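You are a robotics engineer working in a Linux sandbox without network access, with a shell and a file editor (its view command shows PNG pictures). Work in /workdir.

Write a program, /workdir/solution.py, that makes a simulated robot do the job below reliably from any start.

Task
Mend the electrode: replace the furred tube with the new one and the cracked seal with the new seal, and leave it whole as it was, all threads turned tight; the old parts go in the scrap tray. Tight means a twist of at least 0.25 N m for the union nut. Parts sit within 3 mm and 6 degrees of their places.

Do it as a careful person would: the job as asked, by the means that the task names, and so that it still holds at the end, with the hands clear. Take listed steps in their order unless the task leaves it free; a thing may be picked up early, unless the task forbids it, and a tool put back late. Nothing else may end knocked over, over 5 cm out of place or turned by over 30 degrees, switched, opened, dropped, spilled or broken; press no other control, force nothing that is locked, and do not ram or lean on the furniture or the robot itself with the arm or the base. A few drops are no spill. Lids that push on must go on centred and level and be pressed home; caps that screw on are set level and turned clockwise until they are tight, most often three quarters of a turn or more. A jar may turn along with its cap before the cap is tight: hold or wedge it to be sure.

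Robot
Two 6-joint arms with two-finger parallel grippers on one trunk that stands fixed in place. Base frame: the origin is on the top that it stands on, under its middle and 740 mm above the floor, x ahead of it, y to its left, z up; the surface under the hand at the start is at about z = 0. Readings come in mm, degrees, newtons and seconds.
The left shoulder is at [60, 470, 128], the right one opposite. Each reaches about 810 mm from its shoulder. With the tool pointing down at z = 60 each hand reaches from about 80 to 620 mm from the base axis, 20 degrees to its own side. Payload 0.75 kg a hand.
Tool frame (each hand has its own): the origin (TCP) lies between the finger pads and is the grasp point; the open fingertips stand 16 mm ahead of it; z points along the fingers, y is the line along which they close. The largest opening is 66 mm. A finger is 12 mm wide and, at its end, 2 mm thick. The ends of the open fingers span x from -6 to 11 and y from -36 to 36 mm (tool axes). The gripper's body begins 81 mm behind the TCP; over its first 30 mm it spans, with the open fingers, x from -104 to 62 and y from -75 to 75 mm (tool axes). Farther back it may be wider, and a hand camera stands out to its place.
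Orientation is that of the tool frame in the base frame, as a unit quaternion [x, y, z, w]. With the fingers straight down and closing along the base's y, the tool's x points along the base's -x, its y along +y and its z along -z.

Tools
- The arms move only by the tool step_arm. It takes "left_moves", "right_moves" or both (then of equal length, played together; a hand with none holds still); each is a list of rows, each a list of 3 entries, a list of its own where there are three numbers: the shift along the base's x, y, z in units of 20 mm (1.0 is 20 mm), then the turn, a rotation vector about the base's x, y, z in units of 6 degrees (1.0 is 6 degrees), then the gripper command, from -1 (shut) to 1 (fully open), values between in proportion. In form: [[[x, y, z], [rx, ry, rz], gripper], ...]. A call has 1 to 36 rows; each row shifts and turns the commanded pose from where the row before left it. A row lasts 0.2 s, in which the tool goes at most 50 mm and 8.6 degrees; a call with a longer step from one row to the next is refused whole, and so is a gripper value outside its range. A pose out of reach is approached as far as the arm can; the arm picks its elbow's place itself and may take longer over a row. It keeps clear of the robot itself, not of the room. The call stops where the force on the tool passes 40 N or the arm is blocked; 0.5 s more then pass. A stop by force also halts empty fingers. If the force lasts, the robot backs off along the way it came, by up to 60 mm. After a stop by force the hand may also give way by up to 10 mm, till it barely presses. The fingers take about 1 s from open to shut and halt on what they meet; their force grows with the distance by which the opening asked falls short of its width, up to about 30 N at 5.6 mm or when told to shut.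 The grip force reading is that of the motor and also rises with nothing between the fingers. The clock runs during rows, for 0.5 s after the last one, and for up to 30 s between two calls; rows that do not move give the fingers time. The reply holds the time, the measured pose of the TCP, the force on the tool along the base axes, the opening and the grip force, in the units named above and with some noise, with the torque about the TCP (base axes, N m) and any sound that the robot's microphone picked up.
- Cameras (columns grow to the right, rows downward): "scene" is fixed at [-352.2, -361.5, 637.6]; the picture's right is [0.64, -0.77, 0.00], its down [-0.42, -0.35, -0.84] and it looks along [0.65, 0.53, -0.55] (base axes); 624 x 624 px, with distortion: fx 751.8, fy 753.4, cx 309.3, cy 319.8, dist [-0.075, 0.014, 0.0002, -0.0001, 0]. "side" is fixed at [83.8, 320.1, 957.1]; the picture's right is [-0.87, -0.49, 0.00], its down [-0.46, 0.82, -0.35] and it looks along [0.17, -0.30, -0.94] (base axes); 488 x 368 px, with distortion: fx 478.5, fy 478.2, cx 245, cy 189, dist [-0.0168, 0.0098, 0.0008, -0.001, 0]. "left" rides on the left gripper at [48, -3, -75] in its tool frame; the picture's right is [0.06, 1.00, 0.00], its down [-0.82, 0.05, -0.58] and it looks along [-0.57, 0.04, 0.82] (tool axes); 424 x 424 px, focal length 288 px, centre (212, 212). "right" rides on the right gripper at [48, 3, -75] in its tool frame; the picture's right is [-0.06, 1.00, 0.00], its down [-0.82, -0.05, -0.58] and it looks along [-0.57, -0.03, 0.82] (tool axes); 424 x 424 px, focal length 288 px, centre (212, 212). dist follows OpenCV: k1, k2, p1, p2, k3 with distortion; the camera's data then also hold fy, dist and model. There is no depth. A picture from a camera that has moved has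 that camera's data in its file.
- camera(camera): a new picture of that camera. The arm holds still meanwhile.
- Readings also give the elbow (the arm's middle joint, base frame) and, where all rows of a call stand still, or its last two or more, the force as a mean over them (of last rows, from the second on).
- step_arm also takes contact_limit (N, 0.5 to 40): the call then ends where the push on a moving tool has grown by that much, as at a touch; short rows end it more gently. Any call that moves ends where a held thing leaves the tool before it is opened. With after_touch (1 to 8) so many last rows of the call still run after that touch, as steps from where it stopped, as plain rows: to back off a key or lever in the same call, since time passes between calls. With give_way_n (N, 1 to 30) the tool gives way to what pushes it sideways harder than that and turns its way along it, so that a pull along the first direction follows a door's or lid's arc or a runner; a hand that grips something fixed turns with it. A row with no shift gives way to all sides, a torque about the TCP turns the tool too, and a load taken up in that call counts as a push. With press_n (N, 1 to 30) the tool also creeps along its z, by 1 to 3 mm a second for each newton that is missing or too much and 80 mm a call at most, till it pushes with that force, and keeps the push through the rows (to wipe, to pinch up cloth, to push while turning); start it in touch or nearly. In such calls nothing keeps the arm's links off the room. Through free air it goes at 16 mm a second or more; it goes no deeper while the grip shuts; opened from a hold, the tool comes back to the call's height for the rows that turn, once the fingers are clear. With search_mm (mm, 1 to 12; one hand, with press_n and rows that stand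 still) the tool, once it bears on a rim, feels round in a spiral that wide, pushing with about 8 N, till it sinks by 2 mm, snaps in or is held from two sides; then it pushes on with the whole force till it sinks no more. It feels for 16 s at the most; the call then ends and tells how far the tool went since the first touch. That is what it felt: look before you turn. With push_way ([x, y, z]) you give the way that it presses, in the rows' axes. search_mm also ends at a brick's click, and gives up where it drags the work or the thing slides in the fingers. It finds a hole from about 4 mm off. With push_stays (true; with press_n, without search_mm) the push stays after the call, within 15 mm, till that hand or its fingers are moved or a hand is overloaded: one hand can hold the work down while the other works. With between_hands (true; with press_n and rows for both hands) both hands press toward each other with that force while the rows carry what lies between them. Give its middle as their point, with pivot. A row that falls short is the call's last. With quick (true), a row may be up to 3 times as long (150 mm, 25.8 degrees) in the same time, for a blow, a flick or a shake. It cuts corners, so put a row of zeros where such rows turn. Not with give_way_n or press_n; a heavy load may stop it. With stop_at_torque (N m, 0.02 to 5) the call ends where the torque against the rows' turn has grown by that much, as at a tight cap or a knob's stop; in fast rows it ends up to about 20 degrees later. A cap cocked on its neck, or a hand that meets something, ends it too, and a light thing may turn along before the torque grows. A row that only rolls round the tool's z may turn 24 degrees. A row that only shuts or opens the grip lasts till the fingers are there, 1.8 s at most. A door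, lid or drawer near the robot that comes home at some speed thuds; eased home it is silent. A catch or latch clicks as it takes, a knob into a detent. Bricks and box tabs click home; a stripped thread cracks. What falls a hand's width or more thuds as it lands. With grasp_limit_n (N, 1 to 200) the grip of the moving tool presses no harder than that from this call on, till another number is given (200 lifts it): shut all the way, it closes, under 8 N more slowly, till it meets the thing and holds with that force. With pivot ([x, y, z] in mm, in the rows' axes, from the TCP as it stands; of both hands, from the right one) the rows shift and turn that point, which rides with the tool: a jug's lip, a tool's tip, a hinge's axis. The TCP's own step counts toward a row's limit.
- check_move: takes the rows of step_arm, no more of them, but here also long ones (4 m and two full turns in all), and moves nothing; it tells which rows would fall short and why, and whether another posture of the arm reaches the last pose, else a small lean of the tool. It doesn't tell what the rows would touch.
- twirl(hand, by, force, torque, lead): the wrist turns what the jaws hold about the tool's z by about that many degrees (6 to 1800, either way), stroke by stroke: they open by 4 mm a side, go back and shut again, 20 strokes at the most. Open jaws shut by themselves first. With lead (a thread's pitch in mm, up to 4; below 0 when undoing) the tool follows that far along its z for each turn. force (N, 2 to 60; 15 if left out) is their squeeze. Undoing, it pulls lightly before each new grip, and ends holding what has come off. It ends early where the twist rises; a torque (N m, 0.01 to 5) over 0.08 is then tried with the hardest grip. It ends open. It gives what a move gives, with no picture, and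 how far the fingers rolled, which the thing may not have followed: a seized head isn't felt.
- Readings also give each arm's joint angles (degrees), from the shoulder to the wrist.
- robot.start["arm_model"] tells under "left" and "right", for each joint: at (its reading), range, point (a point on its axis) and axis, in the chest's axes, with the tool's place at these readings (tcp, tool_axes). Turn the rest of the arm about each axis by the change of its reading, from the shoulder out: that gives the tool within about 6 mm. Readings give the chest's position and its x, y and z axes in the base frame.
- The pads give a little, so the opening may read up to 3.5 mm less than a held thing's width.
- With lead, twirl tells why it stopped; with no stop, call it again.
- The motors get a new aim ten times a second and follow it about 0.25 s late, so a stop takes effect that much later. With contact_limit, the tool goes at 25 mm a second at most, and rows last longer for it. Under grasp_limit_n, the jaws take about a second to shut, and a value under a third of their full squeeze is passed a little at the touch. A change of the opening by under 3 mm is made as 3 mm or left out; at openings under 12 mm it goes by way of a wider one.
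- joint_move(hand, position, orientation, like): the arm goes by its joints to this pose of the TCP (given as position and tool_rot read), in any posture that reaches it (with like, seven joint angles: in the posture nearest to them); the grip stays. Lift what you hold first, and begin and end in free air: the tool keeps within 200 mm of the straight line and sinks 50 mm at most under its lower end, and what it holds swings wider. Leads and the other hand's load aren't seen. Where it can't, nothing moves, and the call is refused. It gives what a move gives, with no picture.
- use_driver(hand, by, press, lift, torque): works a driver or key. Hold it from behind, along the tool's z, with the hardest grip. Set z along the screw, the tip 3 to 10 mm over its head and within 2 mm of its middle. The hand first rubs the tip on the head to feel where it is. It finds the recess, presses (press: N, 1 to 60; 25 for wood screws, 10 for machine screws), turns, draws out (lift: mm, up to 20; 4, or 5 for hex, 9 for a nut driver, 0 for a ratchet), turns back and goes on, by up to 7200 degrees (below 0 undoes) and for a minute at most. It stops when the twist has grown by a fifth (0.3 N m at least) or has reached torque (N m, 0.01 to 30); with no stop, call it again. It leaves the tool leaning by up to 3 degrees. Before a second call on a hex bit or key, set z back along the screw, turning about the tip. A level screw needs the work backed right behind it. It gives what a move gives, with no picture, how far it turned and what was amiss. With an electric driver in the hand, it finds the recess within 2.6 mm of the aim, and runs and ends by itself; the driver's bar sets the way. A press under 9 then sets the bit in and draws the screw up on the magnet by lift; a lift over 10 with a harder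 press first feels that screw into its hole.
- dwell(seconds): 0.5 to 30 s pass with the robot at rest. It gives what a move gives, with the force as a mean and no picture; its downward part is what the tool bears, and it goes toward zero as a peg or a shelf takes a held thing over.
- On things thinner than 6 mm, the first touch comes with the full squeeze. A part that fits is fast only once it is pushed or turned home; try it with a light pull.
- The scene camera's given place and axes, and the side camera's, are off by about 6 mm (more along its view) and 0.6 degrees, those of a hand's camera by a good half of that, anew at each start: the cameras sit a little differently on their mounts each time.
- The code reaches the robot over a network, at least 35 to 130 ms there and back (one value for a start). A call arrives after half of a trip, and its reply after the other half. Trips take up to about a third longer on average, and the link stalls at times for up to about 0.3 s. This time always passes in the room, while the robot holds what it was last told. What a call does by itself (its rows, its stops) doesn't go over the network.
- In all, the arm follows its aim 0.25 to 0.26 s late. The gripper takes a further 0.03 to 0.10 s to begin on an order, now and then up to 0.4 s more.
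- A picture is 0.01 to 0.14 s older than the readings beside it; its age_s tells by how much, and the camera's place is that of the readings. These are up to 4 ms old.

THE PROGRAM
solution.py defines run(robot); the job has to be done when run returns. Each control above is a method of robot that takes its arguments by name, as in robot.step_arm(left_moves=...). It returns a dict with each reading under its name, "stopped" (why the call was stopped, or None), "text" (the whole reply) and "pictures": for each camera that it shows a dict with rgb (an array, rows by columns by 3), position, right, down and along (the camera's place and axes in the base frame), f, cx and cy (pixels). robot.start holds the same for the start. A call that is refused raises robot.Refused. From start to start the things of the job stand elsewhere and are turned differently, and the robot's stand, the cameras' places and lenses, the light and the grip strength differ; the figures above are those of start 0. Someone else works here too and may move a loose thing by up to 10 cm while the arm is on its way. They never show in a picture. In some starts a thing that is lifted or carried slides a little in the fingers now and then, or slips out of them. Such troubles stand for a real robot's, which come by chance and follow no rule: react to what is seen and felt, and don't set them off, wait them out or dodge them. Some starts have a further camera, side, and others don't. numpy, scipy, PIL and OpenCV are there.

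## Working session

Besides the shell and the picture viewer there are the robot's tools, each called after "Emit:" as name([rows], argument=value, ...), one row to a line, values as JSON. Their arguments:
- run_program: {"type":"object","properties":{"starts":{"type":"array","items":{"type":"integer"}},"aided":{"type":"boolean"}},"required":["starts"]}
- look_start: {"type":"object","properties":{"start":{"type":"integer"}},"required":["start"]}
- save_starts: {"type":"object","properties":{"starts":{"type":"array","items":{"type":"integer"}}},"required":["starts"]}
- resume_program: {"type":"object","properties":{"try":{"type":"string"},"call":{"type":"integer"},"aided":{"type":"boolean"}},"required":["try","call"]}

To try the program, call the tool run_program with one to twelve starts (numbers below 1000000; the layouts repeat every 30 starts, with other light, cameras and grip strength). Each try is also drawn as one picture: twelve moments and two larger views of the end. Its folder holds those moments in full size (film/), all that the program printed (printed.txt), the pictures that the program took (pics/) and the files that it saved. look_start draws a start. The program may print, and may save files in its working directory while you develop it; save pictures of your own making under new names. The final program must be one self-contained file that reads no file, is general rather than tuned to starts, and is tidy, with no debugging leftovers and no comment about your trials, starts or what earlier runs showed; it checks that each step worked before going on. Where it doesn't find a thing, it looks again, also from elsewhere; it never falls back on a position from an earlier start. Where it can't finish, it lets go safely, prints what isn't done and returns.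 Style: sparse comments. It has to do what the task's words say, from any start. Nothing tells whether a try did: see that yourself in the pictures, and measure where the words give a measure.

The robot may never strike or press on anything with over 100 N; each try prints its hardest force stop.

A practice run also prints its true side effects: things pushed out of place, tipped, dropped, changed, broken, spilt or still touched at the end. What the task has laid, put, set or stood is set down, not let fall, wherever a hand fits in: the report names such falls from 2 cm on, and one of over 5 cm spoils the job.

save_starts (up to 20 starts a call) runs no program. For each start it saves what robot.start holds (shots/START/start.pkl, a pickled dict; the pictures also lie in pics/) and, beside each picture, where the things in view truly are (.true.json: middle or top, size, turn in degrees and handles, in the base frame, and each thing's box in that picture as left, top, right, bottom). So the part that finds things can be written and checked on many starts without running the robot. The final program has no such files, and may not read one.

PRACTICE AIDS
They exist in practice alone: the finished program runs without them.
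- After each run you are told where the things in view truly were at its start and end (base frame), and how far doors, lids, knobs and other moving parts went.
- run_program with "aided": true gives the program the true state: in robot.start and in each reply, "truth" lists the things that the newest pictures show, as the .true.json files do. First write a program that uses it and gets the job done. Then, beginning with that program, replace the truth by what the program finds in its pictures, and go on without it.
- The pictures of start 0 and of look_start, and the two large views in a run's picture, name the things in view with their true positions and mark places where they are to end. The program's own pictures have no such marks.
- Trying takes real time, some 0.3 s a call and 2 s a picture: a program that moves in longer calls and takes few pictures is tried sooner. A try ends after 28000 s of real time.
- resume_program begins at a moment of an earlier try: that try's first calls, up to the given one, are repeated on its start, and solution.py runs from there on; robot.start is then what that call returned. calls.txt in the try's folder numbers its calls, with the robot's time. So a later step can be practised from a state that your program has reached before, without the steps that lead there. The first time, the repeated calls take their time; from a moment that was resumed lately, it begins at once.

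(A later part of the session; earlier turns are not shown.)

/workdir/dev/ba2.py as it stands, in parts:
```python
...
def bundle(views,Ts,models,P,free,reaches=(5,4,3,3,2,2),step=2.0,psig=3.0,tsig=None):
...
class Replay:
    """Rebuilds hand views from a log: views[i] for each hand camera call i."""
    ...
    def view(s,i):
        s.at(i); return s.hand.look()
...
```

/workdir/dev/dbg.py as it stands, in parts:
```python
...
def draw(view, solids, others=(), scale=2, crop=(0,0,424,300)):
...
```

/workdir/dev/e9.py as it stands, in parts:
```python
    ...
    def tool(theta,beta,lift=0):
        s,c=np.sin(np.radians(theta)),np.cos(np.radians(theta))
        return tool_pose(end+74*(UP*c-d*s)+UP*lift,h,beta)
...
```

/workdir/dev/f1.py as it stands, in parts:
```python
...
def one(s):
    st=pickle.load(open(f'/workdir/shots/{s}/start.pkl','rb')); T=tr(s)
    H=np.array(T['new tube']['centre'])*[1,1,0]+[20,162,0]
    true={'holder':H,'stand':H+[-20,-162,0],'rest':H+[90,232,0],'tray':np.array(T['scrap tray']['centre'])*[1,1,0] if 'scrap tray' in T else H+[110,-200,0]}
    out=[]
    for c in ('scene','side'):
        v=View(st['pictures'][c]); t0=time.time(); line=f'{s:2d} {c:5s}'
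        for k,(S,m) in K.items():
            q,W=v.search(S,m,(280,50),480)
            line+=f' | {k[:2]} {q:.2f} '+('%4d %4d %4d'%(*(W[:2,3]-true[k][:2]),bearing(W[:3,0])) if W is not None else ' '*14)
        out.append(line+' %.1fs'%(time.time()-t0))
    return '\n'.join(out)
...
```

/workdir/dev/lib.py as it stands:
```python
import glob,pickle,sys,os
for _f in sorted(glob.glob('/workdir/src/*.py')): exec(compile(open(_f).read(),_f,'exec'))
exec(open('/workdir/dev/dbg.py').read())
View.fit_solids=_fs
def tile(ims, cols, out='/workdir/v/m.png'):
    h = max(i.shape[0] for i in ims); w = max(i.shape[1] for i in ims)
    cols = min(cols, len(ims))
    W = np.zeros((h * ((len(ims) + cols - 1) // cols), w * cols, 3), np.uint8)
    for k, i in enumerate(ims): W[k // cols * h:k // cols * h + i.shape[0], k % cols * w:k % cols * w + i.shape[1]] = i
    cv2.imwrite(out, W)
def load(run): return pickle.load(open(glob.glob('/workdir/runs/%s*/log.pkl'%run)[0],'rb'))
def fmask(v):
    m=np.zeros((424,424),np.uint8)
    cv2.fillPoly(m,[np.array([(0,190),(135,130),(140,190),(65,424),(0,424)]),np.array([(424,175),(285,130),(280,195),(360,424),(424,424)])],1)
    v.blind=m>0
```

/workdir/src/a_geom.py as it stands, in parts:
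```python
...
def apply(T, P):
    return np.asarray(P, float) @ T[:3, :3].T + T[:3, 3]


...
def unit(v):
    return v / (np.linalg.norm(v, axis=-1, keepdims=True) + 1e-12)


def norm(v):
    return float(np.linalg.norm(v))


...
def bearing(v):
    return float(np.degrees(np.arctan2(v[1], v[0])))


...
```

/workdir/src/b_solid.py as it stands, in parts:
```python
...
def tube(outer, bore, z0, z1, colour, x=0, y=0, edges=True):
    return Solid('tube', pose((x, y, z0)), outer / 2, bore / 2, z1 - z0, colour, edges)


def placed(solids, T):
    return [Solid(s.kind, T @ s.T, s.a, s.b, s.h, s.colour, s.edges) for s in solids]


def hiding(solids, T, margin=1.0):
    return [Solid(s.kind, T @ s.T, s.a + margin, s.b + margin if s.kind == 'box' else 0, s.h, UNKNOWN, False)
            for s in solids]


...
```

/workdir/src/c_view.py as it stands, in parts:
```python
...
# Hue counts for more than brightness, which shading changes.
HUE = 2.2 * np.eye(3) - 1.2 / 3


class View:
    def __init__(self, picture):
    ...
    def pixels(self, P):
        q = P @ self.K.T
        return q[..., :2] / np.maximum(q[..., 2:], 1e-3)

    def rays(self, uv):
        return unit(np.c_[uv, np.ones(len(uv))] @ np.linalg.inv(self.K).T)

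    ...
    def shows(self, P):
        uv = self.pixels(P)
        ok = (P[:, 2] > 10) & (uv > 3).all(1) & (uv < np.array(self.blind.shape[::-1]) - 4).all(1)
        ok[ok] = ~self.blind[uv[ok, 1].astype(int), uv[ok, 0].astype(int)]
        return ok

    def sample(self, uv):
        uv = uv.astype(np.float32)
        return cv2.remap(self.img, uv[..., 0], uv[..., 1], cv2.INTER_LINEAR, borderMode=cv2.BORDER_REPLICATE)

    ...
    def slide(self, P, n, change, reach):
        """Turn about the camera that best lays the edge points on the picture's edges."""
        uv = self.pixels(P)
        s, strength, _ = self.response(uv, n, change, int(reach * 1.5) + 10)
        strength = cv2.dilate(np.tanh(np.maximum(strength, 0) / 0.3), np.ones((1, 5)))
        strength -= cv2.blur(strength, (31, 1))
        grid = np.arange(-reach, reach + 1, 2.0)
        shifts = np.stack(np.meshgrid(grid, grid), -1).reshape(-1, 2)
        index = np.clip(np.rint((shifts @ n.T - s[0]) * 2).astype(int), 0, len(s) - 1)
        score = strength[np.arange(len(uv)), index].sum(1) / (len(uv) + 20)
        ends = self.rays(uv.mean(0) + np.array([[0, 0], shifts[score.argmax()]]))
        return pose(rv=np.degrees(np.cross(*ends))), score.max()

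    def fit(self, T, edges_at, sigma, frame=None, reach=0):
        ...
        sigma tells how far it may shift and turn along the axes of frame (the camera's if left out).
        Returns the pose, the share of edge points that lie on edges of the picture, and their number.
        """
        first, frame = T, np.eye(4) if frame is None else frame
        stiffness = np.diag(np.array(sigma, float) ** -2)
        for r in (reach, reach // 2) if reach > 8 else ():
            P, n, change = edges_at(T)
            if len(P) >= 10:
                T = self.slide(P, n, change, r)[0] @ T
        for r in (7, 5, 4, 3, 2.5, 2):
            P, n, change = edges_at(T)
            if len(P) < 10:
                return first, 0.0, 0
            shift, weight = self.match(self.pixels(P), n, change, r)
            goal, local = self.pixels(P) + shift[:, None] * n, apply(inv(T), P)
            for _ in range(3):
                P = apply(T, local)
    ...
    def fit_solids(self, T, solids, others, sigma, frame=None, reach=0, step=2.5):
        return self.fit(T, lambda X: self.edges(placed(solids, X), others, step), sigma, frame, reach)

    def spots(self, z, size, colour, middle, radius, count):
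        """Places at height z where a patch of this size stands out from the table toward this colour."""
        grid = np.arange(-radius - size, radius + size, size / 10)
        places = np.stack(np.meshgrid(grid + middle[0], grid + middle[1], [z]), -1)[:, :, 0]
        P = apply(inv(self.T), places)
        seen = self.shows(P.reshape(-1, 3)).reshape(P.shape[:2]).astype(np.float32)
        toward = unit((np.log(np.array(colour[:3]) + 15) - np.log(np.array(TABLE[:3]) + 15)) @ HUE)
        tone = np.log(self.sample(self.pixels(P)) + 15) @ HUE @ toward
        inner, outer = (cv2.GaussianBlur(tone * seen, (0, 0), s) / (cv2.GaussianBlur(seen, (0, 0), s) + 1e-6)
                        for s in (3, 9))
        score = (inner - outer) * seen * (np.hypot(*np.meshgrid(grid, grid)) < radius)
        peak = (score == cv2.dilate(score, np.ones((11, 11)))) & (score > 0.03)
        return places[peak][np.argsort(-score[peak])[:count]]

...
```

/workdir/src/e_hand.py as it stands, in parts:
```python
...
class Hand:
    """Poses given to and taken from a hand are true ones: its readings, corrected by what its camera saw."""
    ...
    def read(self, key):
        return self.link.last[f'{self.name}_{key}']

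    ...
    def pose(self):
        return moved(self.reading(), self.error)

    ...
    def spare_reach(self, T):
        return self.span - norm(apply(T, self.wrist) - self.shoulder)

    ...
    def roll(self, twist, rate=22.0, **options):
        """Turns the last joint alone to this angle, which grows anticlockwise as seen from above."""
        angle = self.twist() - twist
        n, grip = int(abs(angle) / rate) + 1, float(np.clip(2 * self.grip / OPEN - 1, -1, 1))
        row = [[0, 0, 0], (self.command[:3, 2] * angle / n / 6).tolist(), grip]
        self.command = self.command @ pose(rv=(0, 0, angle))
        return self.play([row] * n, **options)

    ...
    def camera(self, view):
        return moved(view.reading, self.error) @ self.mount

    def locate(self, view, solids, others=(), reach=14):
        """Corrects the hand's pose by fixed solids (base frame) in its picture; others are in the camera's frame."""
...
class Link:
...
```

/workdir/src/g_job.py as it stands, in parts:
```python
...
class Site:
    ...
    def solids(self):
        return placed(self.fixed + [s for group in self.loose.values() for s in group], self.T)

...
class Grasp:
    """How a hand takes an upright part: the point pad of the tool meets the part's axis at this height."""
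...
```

```bash
cd /workdir; python - <<'E'
s=open('src/c_view.py').read()
i=s.index('    def spots(self'); 
s=s[:i]+'''    def tones(self, colour, places):
        """How far the picture tends from the table's colour toward this one at these places; nan where unseen."""
        P = apply(inv(self.T), places)
        toward = unit((np.log(np.array(colour[:3]) + 15) - np.log(np.array(TABLE[:3]) + 15)) @ HUE)
        tone = np.log(self.sample(self.pixels(P)) + 15) @ (HUE @ toward)
        return np.where(self.shows(P.reshape(-1, 3)).reshape(tone.shape), tone, np.nan).astype(np.float32)

    def footprints(self, slab, middle, radius, count=3):
        """The likeliest poses, within radius of middle, of a box that stands on the table."""
        cell, half = 3.0, (slab.a, slab.b)
        n = int((radius + max(half)) / cell)
        x, y = np.meshgrid(*[np.arange(-n, n + 1, dtype=np.float32) * cell] * 2)
        maps = [self.tones(slab.colour, np.dstack([x + middle[0], y + middle[1], 0 * x + z])) for z in (0, slab.h)]
        peaks = []
        for yaw in range(0, 180, 4):
            frame, turn = pose((*middle[:2], 0), (0, 0, yaw)), cv2.getRotationMatrix2D((n, n), yaw, 1)
            foot, top = (cv2.warpAffine(m, turn, m.shape, borderValue=np.nan) for m in maps)
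            eye, score = apply(inv(frame), self.T[:3, 3]), 0
            for k, side in itertools.product((0, 1), (-1, 1)):
                tone = np.where(side * (eye[k] - (x, y)[k]) > 0, foot, top)
                edge = np.roll(tone, side, 1 - k) - np.roll(tone, -side, 1 - k)
                edge = np.tanh(np.maximum(np.nan_to_num(edge), 0) / 0.3)
                edge = cv2.blur(edge, (1, int(1.8 * half[1] / cell)) if k == 0 else (int(1.8 * half[0] / cell), 1))
                score = score + np.sqrt(np.abs(np.roll(edge, -side * round(half[k] / cell), 1 - k)))
            score *= np.hypot(x, y) < radius
            for _ in range(count):
                i, j = np.unravel_index(score.argmax(), score.shape)
                peaks.append((score[i, j], frame @ pose((x[i, j], y[i, j], 0))))
                score[max(i - 5, 0):i + 6, max(j - 5, 0):j + 6] = 0
        best = []
        for _, T in sorted(peaks, key=lambda p: -p[0]):
            if len(best) < count and all(norm(T[:3, 3] - B[:3, 3]) > 15 for B in best):
                best.append(T)
        return best

    def on_level(self, T, z):
        """The upright pose at height z (base frame) that looks like the pose T (camera frame)."""
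        W, eye = self.T @ T, self.T[:3, 3]
        return pose(eye + (W[:3, 3] - eye) * (z - eye[2]) / (W[2, 3] - eye[2]), (0, 0, bearing(W[:3, 0])))

    def search(self, solids, middle, radius, others=()):
        """How well the solids, of which the first is a box on the table, fit at best, and where."""
        best = 0.0, None
        for place, flip in itertools.product(self.footprints(solids[0], middle, radius), (0, 180)):
            T = inv(self.T) @ place @ pose(rv=(0, 0, flip)) @ inv(solids[0].T)
            T, share, count = self.fit_solids(T, solids, others, (8, 8, 4, 1, 1, 6), frame=T)
            best = max(best, (share * count / (count + 15), self.on_level(T, 0)), key=lambda b: b[0])
        return best


'''
s=s.replace('''        score = strength[np.arange(len(uv)), index].sum(1) / (len(uv) + 20)
        ends = self.rays(uv.mean(0) + np.array([[0, 0], shifts[score.argmax()]]))
        return pose(rv=np.degrees(np.cross(*ends))), score.max()
''','''        best = shifts[strength[np.arange(len(uv)), index].mean(1).argmax()]
        return pose(rv=np.degrees(np.cross(*self.rays(uv.mean(0) + np.array([[0, 0], best])))))
''').replace('self.slide(P, n, change, r)[0] @ T','self.slide(P, n, change, r) @ T')
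open('src/c_view.py','w').write(s)
s=open('dev/f1.py').read()
s=s.replace('v.search(S,m,(280,50),480)','v.search(S,(280,50),480)').replace('Pool(4)','Pool(2)')
open('dev/f1.py','w').write(s)
E
cd dev; time OMP_NUM_THREADS=1 python f1.py
```

```text
 0 scene | ho 0.14    7 -185   29 | st 0.84   -2    8    0 | re 0.93   -3    8    0 | tr 0.81   -3   10    0 2.7s
 0 side  | ho 0.21  195 -201  177 | st 0.78    0   -2    0 | re 0.33  403 -126 -103 | tr 0.75   -1   -3  179 2.4s
 1 scene | ho 0.27  242   33   34 | st 0.76   -7  -17    0 | re 0.31   54 -388    0 | tr 0.82   -8  -16  179 2.3s
 1 side  | ho 0.31  265   14  -89 | st 0.79    2    2    0 | re 0.89    0    2    0 | tr 0.76    2    3    0 2.2s
 2 scene | ho 0.16   75    7  169 | st 0.74    2    0    0 | re 0.36   66 -494  -89 | tr 0.89    5   -1 -179 2.2s
 2 side  | ho 0.20  -42  221   15 | st 0.88   -3   -1    0 | re 0.64   -6   -1    0 | tr 0.83   -3    0    0 2.2s
 3 scene | ho 0.17  227  -63  112 | st 0.86    0   14    0 | re 0.27   -6 -355   93 | tr 0.86    2   14    0 2.1s
 3 side  | ho 0.23  431  217   26 | st 0.88   -2   -8    0 | re 0.62   -3   -9    0 | tr 0.58   -3   -8 -179 2.0s
 4 scene | ho 0.20  206 -143 -172 | st 0.84   -9  -18    0 | re 0.90   -7  -28   -1 | tr 0.83  -12  -19    0 2.8s
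 4 side  | ho 0.23  323  194   -5 | st 0.79  -10    4    0 | re 0.38   73 -370  -84 | tr 0.75  -11    4    0 2.6s
 5 scene | ho 0.14  197 -194 -157 | st 0.86   -4   -8    0 | re 0.86   -7  -16    0 | tr 0.78  -24   62    3 2.3s
 5 side  | ho 0.71    3   -6    0 | st 0.89    3   -5    0 | re 0.89    2   -7    0 | tr 0.80  -15   65    3 2.1s
 6 scene | ho 0.84  -10    5    0 | st 0.79  -10    7    0 | re 0.90  -12    4    0 | tr 0.82  -11    6    0 2.3s
 6 side  | ho 0.19  377 -181  -61 | st 0.77    8   -6    0 | re 0.90    7  -10    0 | tr 0.78    8   -6    0 2.2s
 7 scene | ho 0.15  315 -114 -111 | st 0.86    9  -23    0 | re 0.55    8  -21    0 | tr 0.84   11  -25    0 2.4s
 7 side  | ho 0.33    9   -8   89 | st 0.65   -6  -51  179 | re 0.66   -5    4    0 | tr 0.56  202   24    5 2.3s
 8 scene | ho 0.15   -4  160  -76 | st 0.80   -5    0    0 | re 0.82  -10   -2    0 | tr 0.74   -7    1    6 2.3s
 8 side  | ho 0.65    0    0    0 | st 0.86    0    0    0 | re 0.90    0    0    0 | tr 0.78    0   -1    6 2.4s
 9 scene | ho 0.18  310  -30   21 | st 0.85   -2    6    0 | re 0.83   -4    7    0 | tr 0.70   -2    7  167 2.4s
 9 side  | ho 0.75   -3    6    0 | st 0.82   -3    5    0 | re 0.65   -3    6    0 | tr 0.92   -3    5  167 2.4s
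10 scene | ho 0.19  404  257   92 | st 0.82   -6   12    0 | re 0.31  220   21   72 | tr 0.79   -6   13    0 2.2s
10 side  | ho 0.25  262  299   86 | st 0.83   -3   -2    0 | re 0.76   -2   -3    0 | tr 0.85   -2   -4    0 2.2s
11 scene | ho 0.14  208   28   24 | st 0.86  -14  -13    0 | re 0.83  -19  -21    0 | tr 0.81  -16  -11    0 2.4s
11 side  | ho 0.31  190  124   78 | st 0.84   -1    0    0 | re 0.93   -4    1    0 | tr 0.81    0    0 -179 2.4s
12 scene | ho 0.18  405  308  -34 | st 0.86  -14   -6    0 | re 0.58  -13  -10    0 | tr 0.78  -16   -6    0 2.5s
12 side  | ho 0.25  304  197  -93 | st 0.75   -1   -1    0 | re 0.85   -3   -1    0 | tr 0.63   -1   -1    0 2.4s
13 scene | ho 0.17   83  148 -162 | st 0.87   -8    0    0 | re 0.30   -6  -21   47 | tr 0.79   -9    0    0 2.3s
13 side  | ho 0.26  277  242  114 | st 0.82   -3  -12    0 | re 0.43  -36  122  -60 | tr 0.52  -18  -12    1 2.1s
14 scene | ho 0.17  317 -139 -134 | st 0.86  -25  -19    0 | re 0.93  -34  -33   -1 | tr 0.63  -29  -17    0 2.1s
14 side  | ho 0.38  205 -147   90 | st 0.78   -5    4    0 | re 0.41 -443 -385  151 | tr 0.67   -4    4    0 2.3s
15 scene | ho 0.15  343   92  -66 | st 0.86  -15   -3    0 | re 0.81  -19   -4    0 | tr 0.53  -14   -2    0 2.3s
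15 side  | ho 0.33  122 -308  -90 | st 0.83    7   -1    0 | re 0.33  126 -568  -74 | tr 0.81    7   -3    0 2.2s
16 scene | ho 0.18  205 -224    0 | st 0.82  -10  -23    0 | re 0.34   48 -516  179 | tr 0.83   -9  -26    0 2.2s
16 side  | ho 0.76   -1   -2    0 | st 0.85   -1   -1    0 | re 0.58 -111 -396    0 | tr 0.49   -2   10    0 2.1s
17 scene | ho 0.23  417 -171   71 | st 0.86  -10    8    0 | re 0.25  -21 -377   81 | tr 0.75  -12    9    0 2.2s
17 side  | ho 0.21   57  274 -135 | st 0.86    3   -1    0 | re 0.90    3   -2    0 | tr 0.85    2   -1    0 2.1s
18 scene | ho 0.19  407   12  -25 | st 0.87   -3    3    0 | re 0.88    0    1    0 | tr 0.77   -2    1 -179 2.2s
18 side  | ho 0.27  285  -28  100 | st 0.77   -9   10    0 | re 0.92   -9    8    0 | tr 0.51  -10   11 -179 2.1s
19 scene | ho 0.18  366  266   75 | st 0.73   29  -14    0 | re 0.47   26   -7    0 | tr 0.71   33  -16    0 2.2s
19 side  | ho 0.83    3    4    0 | st 0.80    3    5    0 | re 0.28   76 -366  -82 | tr 0.32    4    6    1 2.4s
20 scene | ho 0.11  412  111   40 | st 0.78    9    3    0 | re 0.71   14    3    0 | tr 0.80    8    2    0 2.2s
20 side  | ho 0.29  291    0  -99 | st 0.81   -3   -1    0 | re 0.91   -5    0    0 | tr 0.82   -3   -1    0 2.4s
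21 scene | ho 0.22  426 -201   66 | st 0.86    9    4    0 | re 0.24 -287 -336  171 | tr 0.80    9    3    0 2.2s
21 side  | ho 0.21  281  -13   99 | st 0.73   -1   -2    0 | re 0.86   -1   -4    0 | tr 0.46    0   -2    0 2.1s
22 scene | ho 0.20  417  138   15 | st 0.89    0   -5    0 | re 0.87    1   -4    0 | tr 0.83    1   -5    0 2.3s
22 side  | ho 0.28  283   98  176 | st 0.73   -2    4    0 | re 0.85   -4    3    0 | tr 0.72   -3    4    1 2.2s
23 scene | ho 0.20  114 -192   -5 | st 0.77    9    4    0 | re 0.35  219 -316   41 | tr 0.77    8    3    1 2.2s
23 side  | ho 0.80    0    5    0 | st 0.84    0    6    0 | re 0.29   90 -623  173 | tr 0.75   -1    4  179 2.3s
24 scene | ho 0.16  386  272  123 | st 0.78    9   -5    0 | re 0.96    7   -7    0 | tr 0.81   10   -4   89 2.3s
24 side  | ho 0.33  281   21  -90 | st 0.66  112  336  179 | re 0.91    2   -1    0 | tr 0.87    3   -1   88 2.2s
25 scene | ho 0.17  201  280 -113 | st 0.84  -11   -6    0 | re 0.91  -12   -8    0 | tr 0.62  -10   -4    0 2.3s
25 side  | ho 0.28  213  114  101 | st 0.87   -1    3    0 | re 0.94   -4    2    0 | tr 0.71   -1    4    0 2.3s
26 scene | ho 0.18  389  -58  173 | st 0.85    0   -6    0 | re 0.78    1   -6    0 | tr 0.82    1   -7    0 2.7s
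26 side  | ho 0.25  320 -100  -85 | st 0.81    2  -11    0 | re 0.92    4  -14    0 | tr 0.59    3  -12  179 2.6s
27 scene | ho 0.24  367  -65   71 | st 0.82   -8    0    0 | re 0.35  329 -411   58 | tr 0.81   -8    0    0 2.5s
27 side  | ho 0.22  101 -204  179 | st 0.90    9    8    0 | re 0.42  -32 -157  148 | tr 0.93   13    8 -179 2.3s
28 scene | ho 0.18  269  257  167 | st 0.79   -4   -6    0 | re 0.64   -1   -5    0 | tr 0.75   -3   -7    0 2.3s
28 side  | ho 0.74    4   -3    0 | st 0.86    3   -4    0 | re 0.92    4   -3    0 | tr 0.63    4   -5    0 2.3s
29 scene | ho 0.21  383  356  -68 | st 0.84   21    2    0 | re 0.92   26    3    0 | tr 0.87   22    1  179 2.3s
29 side  | ho 0.63    0   -4    0 | st 0.83    1   -3    0 | re 0.89    0   -5    0 | tr 0.71    1   -3    0 2.4s
real	1m14.410s
user	2m15.942s
sys	0m0.702s
```

```bash
cd /workdir; python - <<'E'
s=open('src/c_view.py').read()
s=s.replace("np.log(np.array(colour[:3]) + 15) - np.log","np.log(colour + 15) - np.log")
s=s.replace('''        maps = [self.tones(slab.colour, np.dstack([x + middle[0], y + middle[1], 0 * x + z])) for z in (0, slab.h)]
''','''        side_colour = np.array(slab.colour[:3]) * slab.colour[3]
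        maps = [self.tones(side_colour, np.dstack([x + middle[0], y + middle[1], 0 * x + z])) for z in (0, slab.h)]
''')
open('src/c_view.py','w').write(s)
E
cd dev; time OMP_NUM_THREADS=1 python f1.py | cut -c1-36 | paste - - 
```

```text
 0 scene | ho 0.86   -2    8    0 | 	 0 side  | ho 0.27  221 -120 -179 | 
 1 scene | ho 0.69   -7  -19    0 | 	 1 side  | ho 0.21 -166  159  103 | 
 2 scene | ho 0.85    2    1    0 | 	 2 side  | ho 0.34   25  233 -151 | 
 3 scene | ho 0.87    2   17    0 | 	 3 side  | ho 0.21  256  178   74 | 
 4 scene | ho 0.87   -7  -21    0 | 	 4 side  | ho 0.20 -214  -57   -2 | 
 5 scene | ho 0.72   -5  -10    0 | 	 5 side  | ho 0.24 -264 -161   89 | 
 6 scene | ho 0.18  534  -34 -107 | 	 6 side  | ho 0.29  -99  -77  177 | 
 7 scene | ho 0.87    8  -21    0 | 	 7 side  | ho 0.77   -5    5    0 | 
 8 scene | ho 0.21  -18 -196    5 | 	 8 side  | ho 0.30  -12 -197 -179 | 
 9 scene | ho 0.81   -3    6    0 | 	 9 side  | ho 0.19  -12  227  132 | 
10 scene | ho 0.26   -4 -155  -89 | 	10 side  | ho 0.33   87  164   -2 | 
11 scene | ho 0.85  -15  -15    0 | 	11 side  | ho 0.26    0 -168  -90 | 
12 scene | ho 0.85  -13   -7    0 | 	12 side  | ho 0.24 -201  -43  177 | 
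13 scene | ho 0.85   -7    0    0 | 	13 side  | ho 0.22 -209  -65 -101 | 
14 scene | ho 0.86  -27  -23    0 | 	14 side  | ho 0.25  320   92    8 | 
15 scene | ho 0.88  -16   -3    0 | 	15 side  | ho 0.29   87 -357   59 | 
16 scene | ho 0.25   -8 -191  -91 | 	16 side  | ho 0.24 -248  -49   96 | 
17 scene | ho 0.85  -10    6    0 | 	17 side  | ho 0.21 -326 -143  -90 | 
18 scene | ho 0.79   -1    2    0 | 	18 side  | ho 0.21 -213  410   90 | 
19 scene | ho 0.84   26  -10    0 | 	19 side  | ho 0.23 -217 -105  -93 | 
20 scene | ho 0.86   11    3    0 | 	20 side  | ho 0.28 -213  -70   85 | 
21 scene | ho 0.24   11 -163  -89 | 	21 side  | ho 0.23  351  118  143 | 
22 scene | ho 0.17  449   49 -174 | 	22 side  | ho 0.33  166  312  103 | 
23 scene | ho 0.70    8    2    0 | 	23 side  | ho 0.17 -150  -43   81 | 
24 scene | ho 0.87    8   -6    0 | 	24 side  | ho 0.73    3   -1    0 | 
25 scene | ho 0.85  -11   -6    0 | 	25 side  | ho 0.19 -112  350   85 | 
26 scene | ho 0.24    2 -174  -89 | 	26 side  | ho 0.23 -193 -105   83 | 
27 scene | ho 0.81   -8    0    0 | 	27 side  | ho 0.80   12   14    0 | 
28 scene | ho 0.20 -252  -49  172 | 	28 side  | ho 0.16    5 -167   89 | 
29 scene | ho 0.86   22    2    0 | 	29 side  | ho 0.25    4 -211  -90 | 
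real	1m17.052s
user	2m21.223s
sys	0m0.669s
```

```bash
cd /workdir; python - <<'E'
s=open('src/c_view.py').read()
i=s.index('    def tones(self'); j=s.index('    def footprints')
s=s[:i]+'''    def tones(self, colour, places):
        """How much of this colour the picture shows at these places; nan where it does not see them."""
        P = apply(inv(self.T), places)
        tone = np.log(self.sample(self.pixels(P)) + 15) @ TINTS[colour]
        return np.where(self.shows(P.reshape(-1, 3)).reshape(tone.shape), tone, np.nan).astype(np.float32)

'''+s[j:]
s=s.replace("        side_colour = np.array(slab.colour[:3]) * slab.colour[3]\n","").replace('tones(side_colour','tones(slab.colour')
s=s.replace("HUE = 2.2 * np.eye(3) - 1.2 / 3\n","""HUE = 2.2 * np.eye(3) - 1.2 / 3
# Weights on the logarithms of red, green and blue that set a colour off from the table.
TINTS = {BLUE: (0, -3, 3), RED: (1, -0.5, -0.5), BLACK: (0.3, -0.9, -0.7), GREEN: (-0.3, 2, -1.7)}
""")
open('src/c_view.py','w').write(s)
E
cd dev; time OMP_NUM_THREADS=1 python f1.py > /tmp/f1.txt; python - <<'E'
import re
for l in open('/tmp/f1.txt'):
    p=l.split('|'); o=p[0]
    for x in p[1:]:
        t=x.split(); ok=abs(int(t[2]))<40 and abs(int(t[3]))<70 and (t[0]=='tr' or abs(int(t[4]))<4)
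        o+=' %s %s%s'%(t[0],t[1],' ' if ok else 'X')
    print(o,end='   ||' if 'scene' in l else '\n')
E
```

```text
 0 scene  ho 0.86  st 0.83  re 0.93  tr 0.81    || 0 side   ho 0.89  st 0.78  re 0.33X tr 0.75 
 1 scene  ho 0.70  st 0.76  re 0.31X tr 0.80    || 1 side   ho 0.68  st 0.79  re 0.89  tr 0.76 
 2 scene  ho 0.85  st 0.75  re 0.30X tr 0.89    || 2 side   ho 0.77  st 0.88  re 0.64  tr 0.83 
 3 scene  ho 0.88  st 0.86  re 0.71  tr 0.86    || 3 side   ho 0.73  st 0.88  re 0.62  tr 0.58 
 4 scene  ho 0.87  st 0.84  re 0.90  tr 0.83    || 4 side   ho 0.66  st 0.79  re 0.33X tr 0.73 
 5 scene  ho 0.73  st 0.86  re 0.86  tr 0.78    || 5 side   ho 0.71  st 0.89  re 0.89  tr 0.80 
 6 scene  ho 0.83  st 0.79  re 0.90  tr 0.82    || 6 side   ho 0.76  st 0.77  re 0.90  tr 0.78 
 7 scene  ho 0.87  st 0.86  re 0.55  tr 0.84    || 7 side   ho 0.76  st 0.65X re 0.66  tr 0.56X
 8 scene  ho 0.79  st 0.80  re 0.82  tr 0.74    || 8 side   ho 0.66  st 0.86  re 0.90  tr 0.78 
 9 scene  ho 0.81  st 0.85  re 0.83  tr 0.72    || 9 side   ho 0.75  st 0.82  re 0.65  tr 0.92 
10 scene  ho 0.76  st 0.82  re 0.31X tr 0.79    ||10 side   ho 0.79  st 0.83  re 0.76  tr 0.85 
11 scene  ho 0.85  st 0.86  re 0.83  tr 0.81    ||11 side   ho 0.81  st 0.84  re 0.93  tr 0.80 
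12 scene  ho 0.85  st 0.86  re 0.58  tr 0.78    ||12 side   ho 0.62  st 0.75  re 0.85  tr 0.63 
13 scene  ho 0.85  st 0.87  re 0.30X tr 0.79    ||13 side   ho 0.68  st 0.82  re 0.43X tr 0.53 
14 scene  ho 0.86  st 0.86  re 0.93  tr 0.63    ||14 side   ho 0.65  st 0.78  re 0.41X tr 0.68 
15 scene  ho 0.88  st 0.86  re 0.81  tr 0.53    ||15 side   ho 0.46  st 0.83  re 0.33X tr 0.80 
16 scene  ho 0.81  st 0.82  re 0.34X tr 0.84    ||16 side   ho 0.76  st 0.85  re 0.58X tr 0.49 
17 scene  ho 0.85  st 0.86  re 0.28X tr 0.75    ||17 side   ho 0.76  st 0.86  re 0.90  tr 0.85 
18 scene  ho 0.79  st 0.87  re 0.88  tr 0.77    ||18 side   ho 0.73  st 0.77  re 0.92  tr 0.51 
19 scene  ho 0.84  st 0.73  re 0.47  tr 0.70    ||19 side   ho 0.83  st 0.80  re 0.28X tr 0.32 
20 scene  ho 0.86  st 0.78  re 0.71  tr 0.80    ||20 side   ho 0.71  st 0.81  re 0.91  tr 0.82 
21 scene  ho 0.74  st 0.86  re 0.41X tr 0.80    ||21 side   ho 0.73  st 0.73  re 0.86  tr 0.47 
22 scene  ho 0.88  st 0.89  re 0.87  tr 0.83    ||22 side   ho 0.70  st 0.73  re 0.85  tr 0.72 
23 scene  ho 0.71  st 0.77  re 0.35X tr 0.77    ||23 side   ho 0.80  st 0.84  re 0.29X tr 0.75 
24 scene  ho 0.87  st 0.78  re 0.96  tr 0.81    ||24 side   ho 0.73  st 0.66X re 0.91  tr 0.87 
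25 scene  ho 0.85  st 0.84  re 0.91  tr 0.60    ||25 side   ho 0.76  st 0.87  re 0.94  tr 0.71 
26 scene  ho 0.83  st 0.85  re 0.78  tr 0.82    ||26 side   ho 0.70  st 0.81  re 0.92  tr 0.58 
27 scene  ho 0.81  st 0.82  re 0.35X tr 0.81    ||27 side   ho 0.80  st 0.90  re 0.42X tr 0.93 
28 scene  ho 0.28X st 0.79  re 0.64  tr 0.76    ||28 side   ho 0.74  st 0.86  re 0.92  tr 0.62 
29 scene  ho 0.86  st 0.84  re 0.92  tr 0.89    ||29 side   ho 0.63  st 0.83  re 0.89  tr 0.71 
real	1m17.820s
user	2m22.558s
sys	0m0.585s
```

```bash
cd /workdir/dev; python - <<'E'
from lib import *
st=pickle.load(open('/workdir/shots/0/start.pkl','rb'))
class RB: start=st
link=Link(RB); hands=[Hand(link,'left'),Hand(link,'right')]
def need(h,height,feet,m):
    for t in range(0,70):
        g=Grasp(h,[],height,(3.4,0,12),t)
        if all(h.spare_reach(g.tool(np.array(f,float)))>m for f in feet): return t
    return 99
for H in [(x,y) for x in (110,160,210,260,310) for y in (0,50,100,150)]:
    H=np.array([*H,0.]); o=f'{H[:2]}'.ljust(12)
    for name,height,feet in (('head',88,[H+[0,0,130]]),('otube',62,[H+[0,0,40]]),('oseal',4,[H+[0,0,82]]),('ntube',58,[H+[0,0,70],H+[-20,-162,6]]),('nseal',4,[H+[0,0,86],H+[-20,-212,14]])):
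        o+=f' | {name} '+' '.join('%2d/%2d'%(need(hands[0],height,feet,m),need(hands[1],height,feet,m)) for m in (25,45))
    o+=' | tray '+'%2d/%2d'%tuple(need(h,4,[H+[110,-200,10]],20) for h in hands)
    print(o)
E
```

```text
[110.   0.]  | head  0/ 0  1/ 1 | otube  0/ 0  0/ 0 | oseal  0/ 0  0/ 0 | ntube 20/ 0 26/ 0 | nseal 32/ 0 38/ 0 | tray 32/ 0
[110.  50.]  | head  0/ 8  0/14 | otube  0/ 0  0/ 0 | oseal  0/ 0  0/ 0 | ntube  7/ 0 13/ 2 | nseal 18/ 0 23/ 0 | tray 18/ 0
[110. 100.]  | head  0/20  0/26 | otube  0/ 7  0/13 | oseal  0/ 6  0/11 | ntube  0/10  0/15 | nseal  4/ 6 10/12 | tray  5/ 0
[110. 150.]  | head  0/32  0/38 | otube  0/20  0/26 | oseal  0/19  0/24 | ntube  0/22  0/28 | nseal  0/19  0/25 | tray  0/ 0
[160.   0.]  | head  0/ 0  4/ 4 | otube  0/ 0  0/ 0 | oseal  0/ 0  0/ 0 | ntube 21/ 0 27/ 0 | nseal 33/ 0 39/ 0 | tray 36/ 0
[160.  50.]  | head  0/10  0/16 | otube  0/ 0  0/ 2 | oseal  0/ 0  0/ 0 | ntube  8/ 0 14/ 4 | nseal 19/ 0 24/ 0 | tray 22/ 0
[160. 100.]  | head  0/22  0/27 | otube  0/ 9  0/14 | oseal  0/ 8  0/13 | ntube  0/11  1/17 | nseal  6/ 8 11/13 | tray  9/ 0
[160. 150.]  | head  0/34  0/39 | otube  0/22  0/27 | oseal  0/21  0/26 | ntube  0/24  0/29 | nseal  0/21  0/26 | tray  0/ 0
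[210.   0.]  | head  1/ 1  7/ 7 | otube  0/ 0  0/ 0 | oseal  0/ 0  0/ 0 | ntube 24/ 0 29/ 0 | nseal 35/ 0 41/ 0 | tray 41/ 0
[210.  50.]  | head  0/13  0/19 | otube  0/ 0  0/ 5 | oseal  0/ 0  0/ 3 | ntube 11/ 2 16/ 7 | nseal 21/ 0 27/ 4 | tray 27/ 0
[210. 100.]  | head  0/25  0/30 | otube  0/12  0/17 | oseal  0/10  0/16 | ntube  0/14  3/20 | nseal  8/11 13/16 | tray 15/ 0
[210. 150.]  | head  0/36  0/42 | otube  0/24  0/30 | oseal  0/23  0/29 | ntube  0/27  0/32 | nseal  0/23  0/29 | tray  2/ 0
[260.   0.]  | head  5/ 5 11/11 | otube  0/ 0  0/ 0 | oseal  0/ 0  0/ 0 | ntube 27/ 0 32/ 0 | nseal 38/ 0 45/ 0 | tray 48/ 0
[260.  50.]  | head  0/17  0/22 | otube  0/ 3  0/ 9 | oseal  0/ 2  0/ 7 | ntube 14/ 6 19/11 | nseal 24/ 2 30/ 8 | tray 33/ 0
[260. 100.]  | head  0/28  0/33 | otube  0/16  0/21 | oseal  0/14  0/20 | ntube  1/18  7/23 | nseal 11/15 17/20 | tray 21/ 0
[260. 150.]  | head  0/40  0/45 | otube  0/28  0/33 | oseal  0/27  0/32 | ntube  0/30  0/36 | nseal  0/27  4/33 | tray  9/ 0
[310.   0.]  | head 11/11 17/17 | otube  0/ 0  2/ 2 | oseal  0/ 0  1/ 1 | ntube 31/ 0 37/ 5 | nseal 43/ 0 50/ 1 | tray 57/ 0
[310.  50.]  | head  0/22  6/27 | otube  0/ 9  0/14 | oseal  0/ 7  0/13 | ntube 18/11 24/16 | nseal 29/ 8 35/13 | tray 40/ 0
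[310. 100.]  | head  0/32  0/38 | otube  0/20  0/26 | oseal  0/19  0/24 | ntube  6/23 12/28 | nseal 16/19 21/25 | tray 28/ 0
[310. 150.]  | head  0/44  0/50 | otube  0/32  0/38 | oseal  0/31  0/37 | ntube  0/35  0/40 | nseal  4/32  9/37 | tray 16/ 0
```

```bash
cd /workdir; python - <<'E'
import pickle,glob,cv2,numpy as np
log=pickle.load(open(glob.glob('/workdir/runs/015*/log.pkl')[0],'rb'))
ims=[]
for i in (73,101,116,140,144,152):
    im=log[i][2]['pictures']['left']['rgb']
    ims.append(cv2.resize((255*(im/255.)**0.9).astype(np.uint8)[0:200,112:312,::-1],None,fx=3.1,fy=3.1,interpolation=cv2.INTER_CUBIC))
cv2.imwrite('v/m.png',np.vstack([np.hstack(ims[:3]),np.hstack(ims[3:])]))
E
```

```text
(no output)
```

View /workdir/v/m.png

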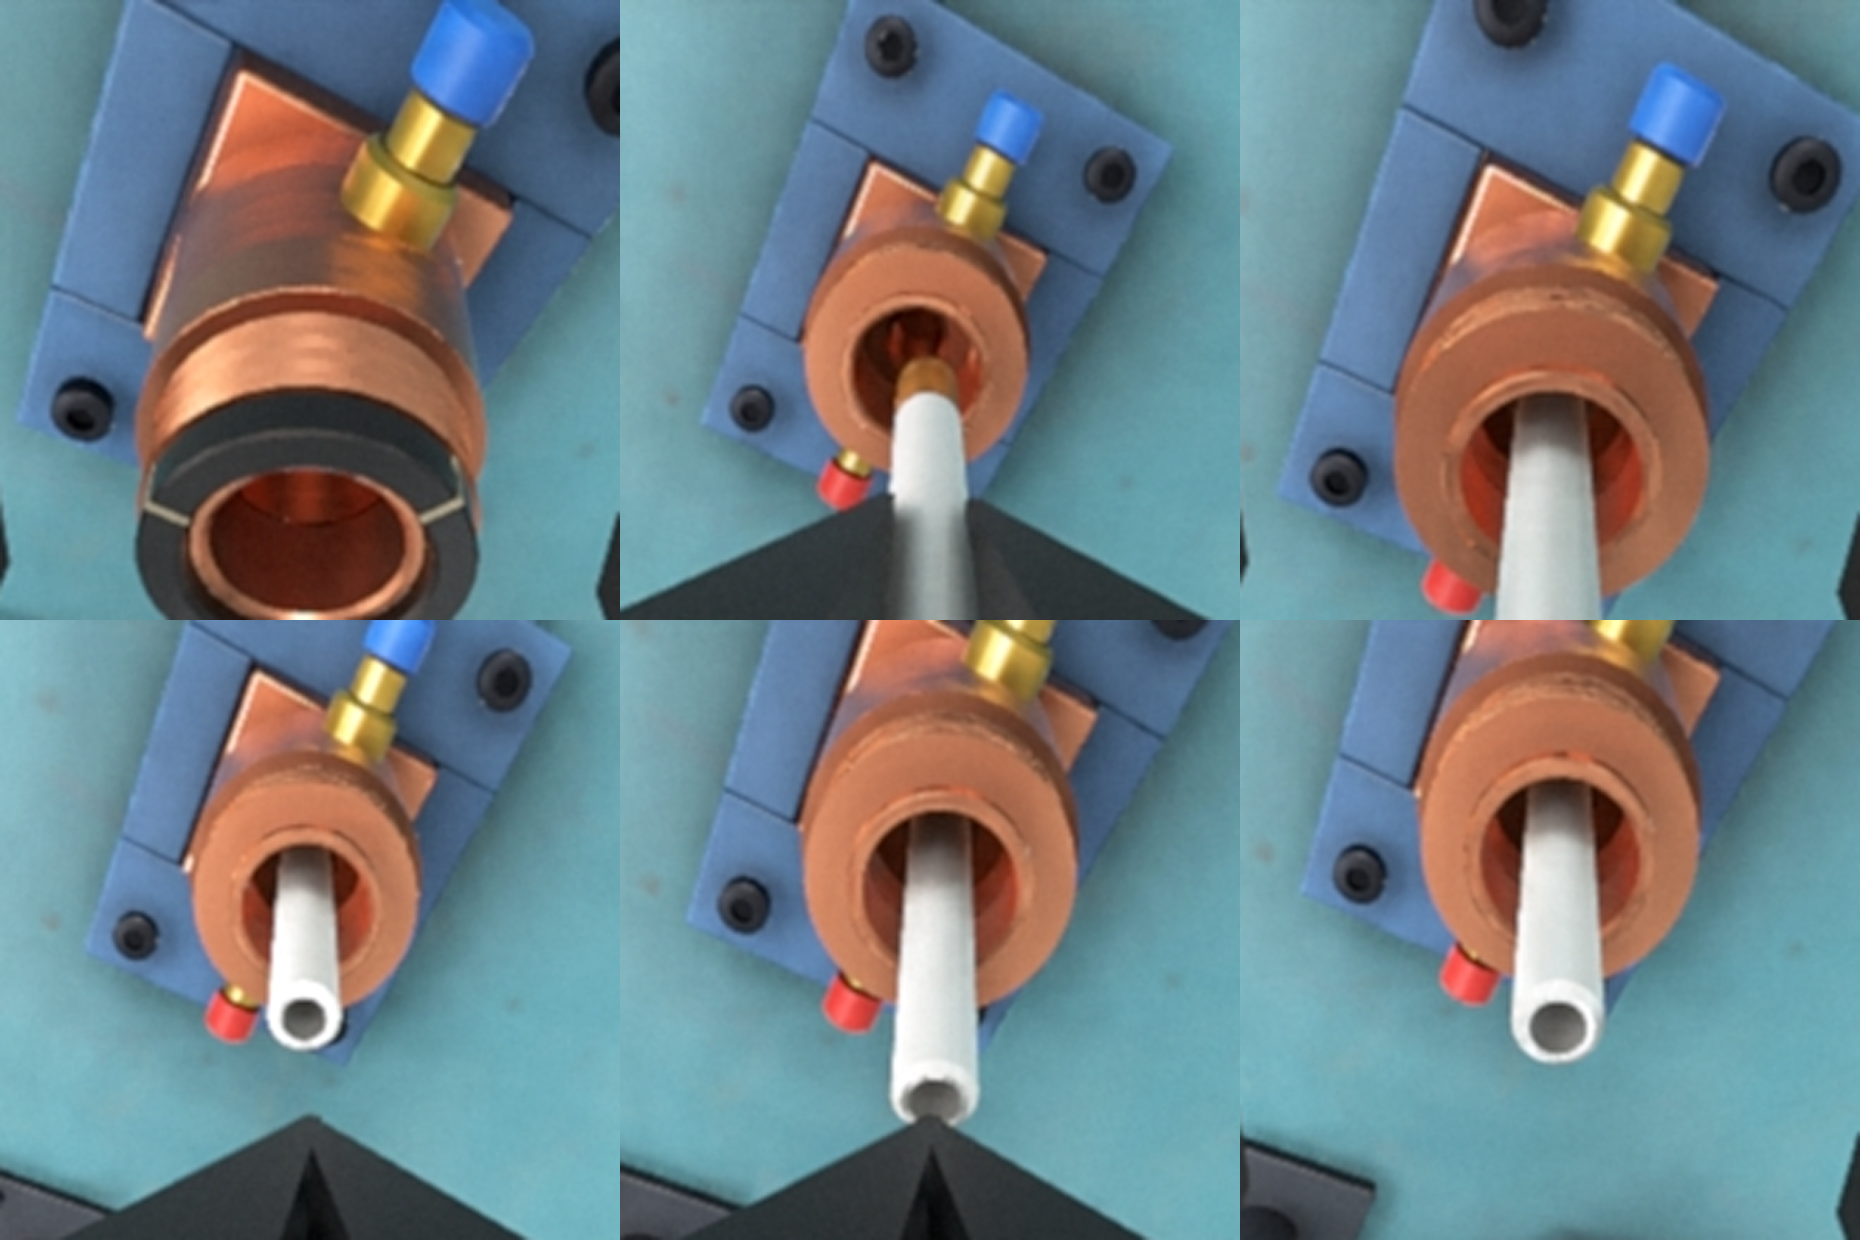

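```bash
cd /workdir/dev; cat > a10.py <<'E'
from ba2 import *
R=Replay('015'); H=np.array([210,100,0.])
base=[s for s in HOLDER if not (s.colour==UNKNOWN and s.a>15)]
PINK=(140,105,85,1); DK=(50,25,15,1)
def top(P): return base+[tube(P['td'],P['b'],72,P['tz'],PINK),tube(23,P['b'],P['tz'],P['cz'],PINK),tube(19.8,0,72,80,DK,edges=False)]
def wt(P): return top(P)+[tube(P['od'],P['id'],60,P['top'],WHITE)]
P=dict(td=37,b=19.5,tz=82,cz=85,od=9,id=5.5,top=125)
views=[];Ts=[];ms=[]
for i in (116,152,154,140,176):
    v=R.view(i); R.hand.error=np.array([-4.5,-5.5,2,-2.3,-1,-0.9]); 
    oth=[] if i<170 else hiding([tube(22,0,-16,12,UNKNOWN)],inv(R.hand.mount))
    print(R.hand.locate(v,placed(HOLDER+placed(NEW_TUBE,pose((0,0,40))),pose(H)),oth,20),R.hand.error.round(2))
    if i<170: views.append(v); Ts.append(inv(R.hand.camera(v))@pose(H)); ms.append(wt)
P,Ts=bundle(views,Ts,ms,P,['td','b','od','id','top'],step=1.5)
P,Ts=bundle(views,Ts,ms,P,['td','b','tz','cz','od','id','top'],step=1.5,psig=1)
tile([draw(v,placed(m(P),T),scale=4,crop=(92,0,332,200)) for v,T,m in zip(views,Ts,ms)],2)
E
python a10.py
```

```text
True [-4.34 -5.84  1.38 -2.36 -0.79 -0.87]
True [-4.41 -5.26  3.01 -2.42 -1.03 -0.98]
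True [-4.72 -4.09  3.58 -2.35 -0.98 -0.84]
True [-4.37 -5.1   2.35 -2.29 -0.87 -0.96]
True [-5.12 -4.26  1.82 -2.42 -0.92 -0.95]
median err 0.281 td=36.24(0.04) b=20.58(0.04) od=9.30(0.02) id=5.55(0.06) top=124.02(0.11)
median err 0.268 td=35.86(0.06) b=20.42(0.04) tz=83.03(0.15) cz=85.20(0.14) od=9.25(0.03) id=5.42(0.07) top=124.08(0.14)
```

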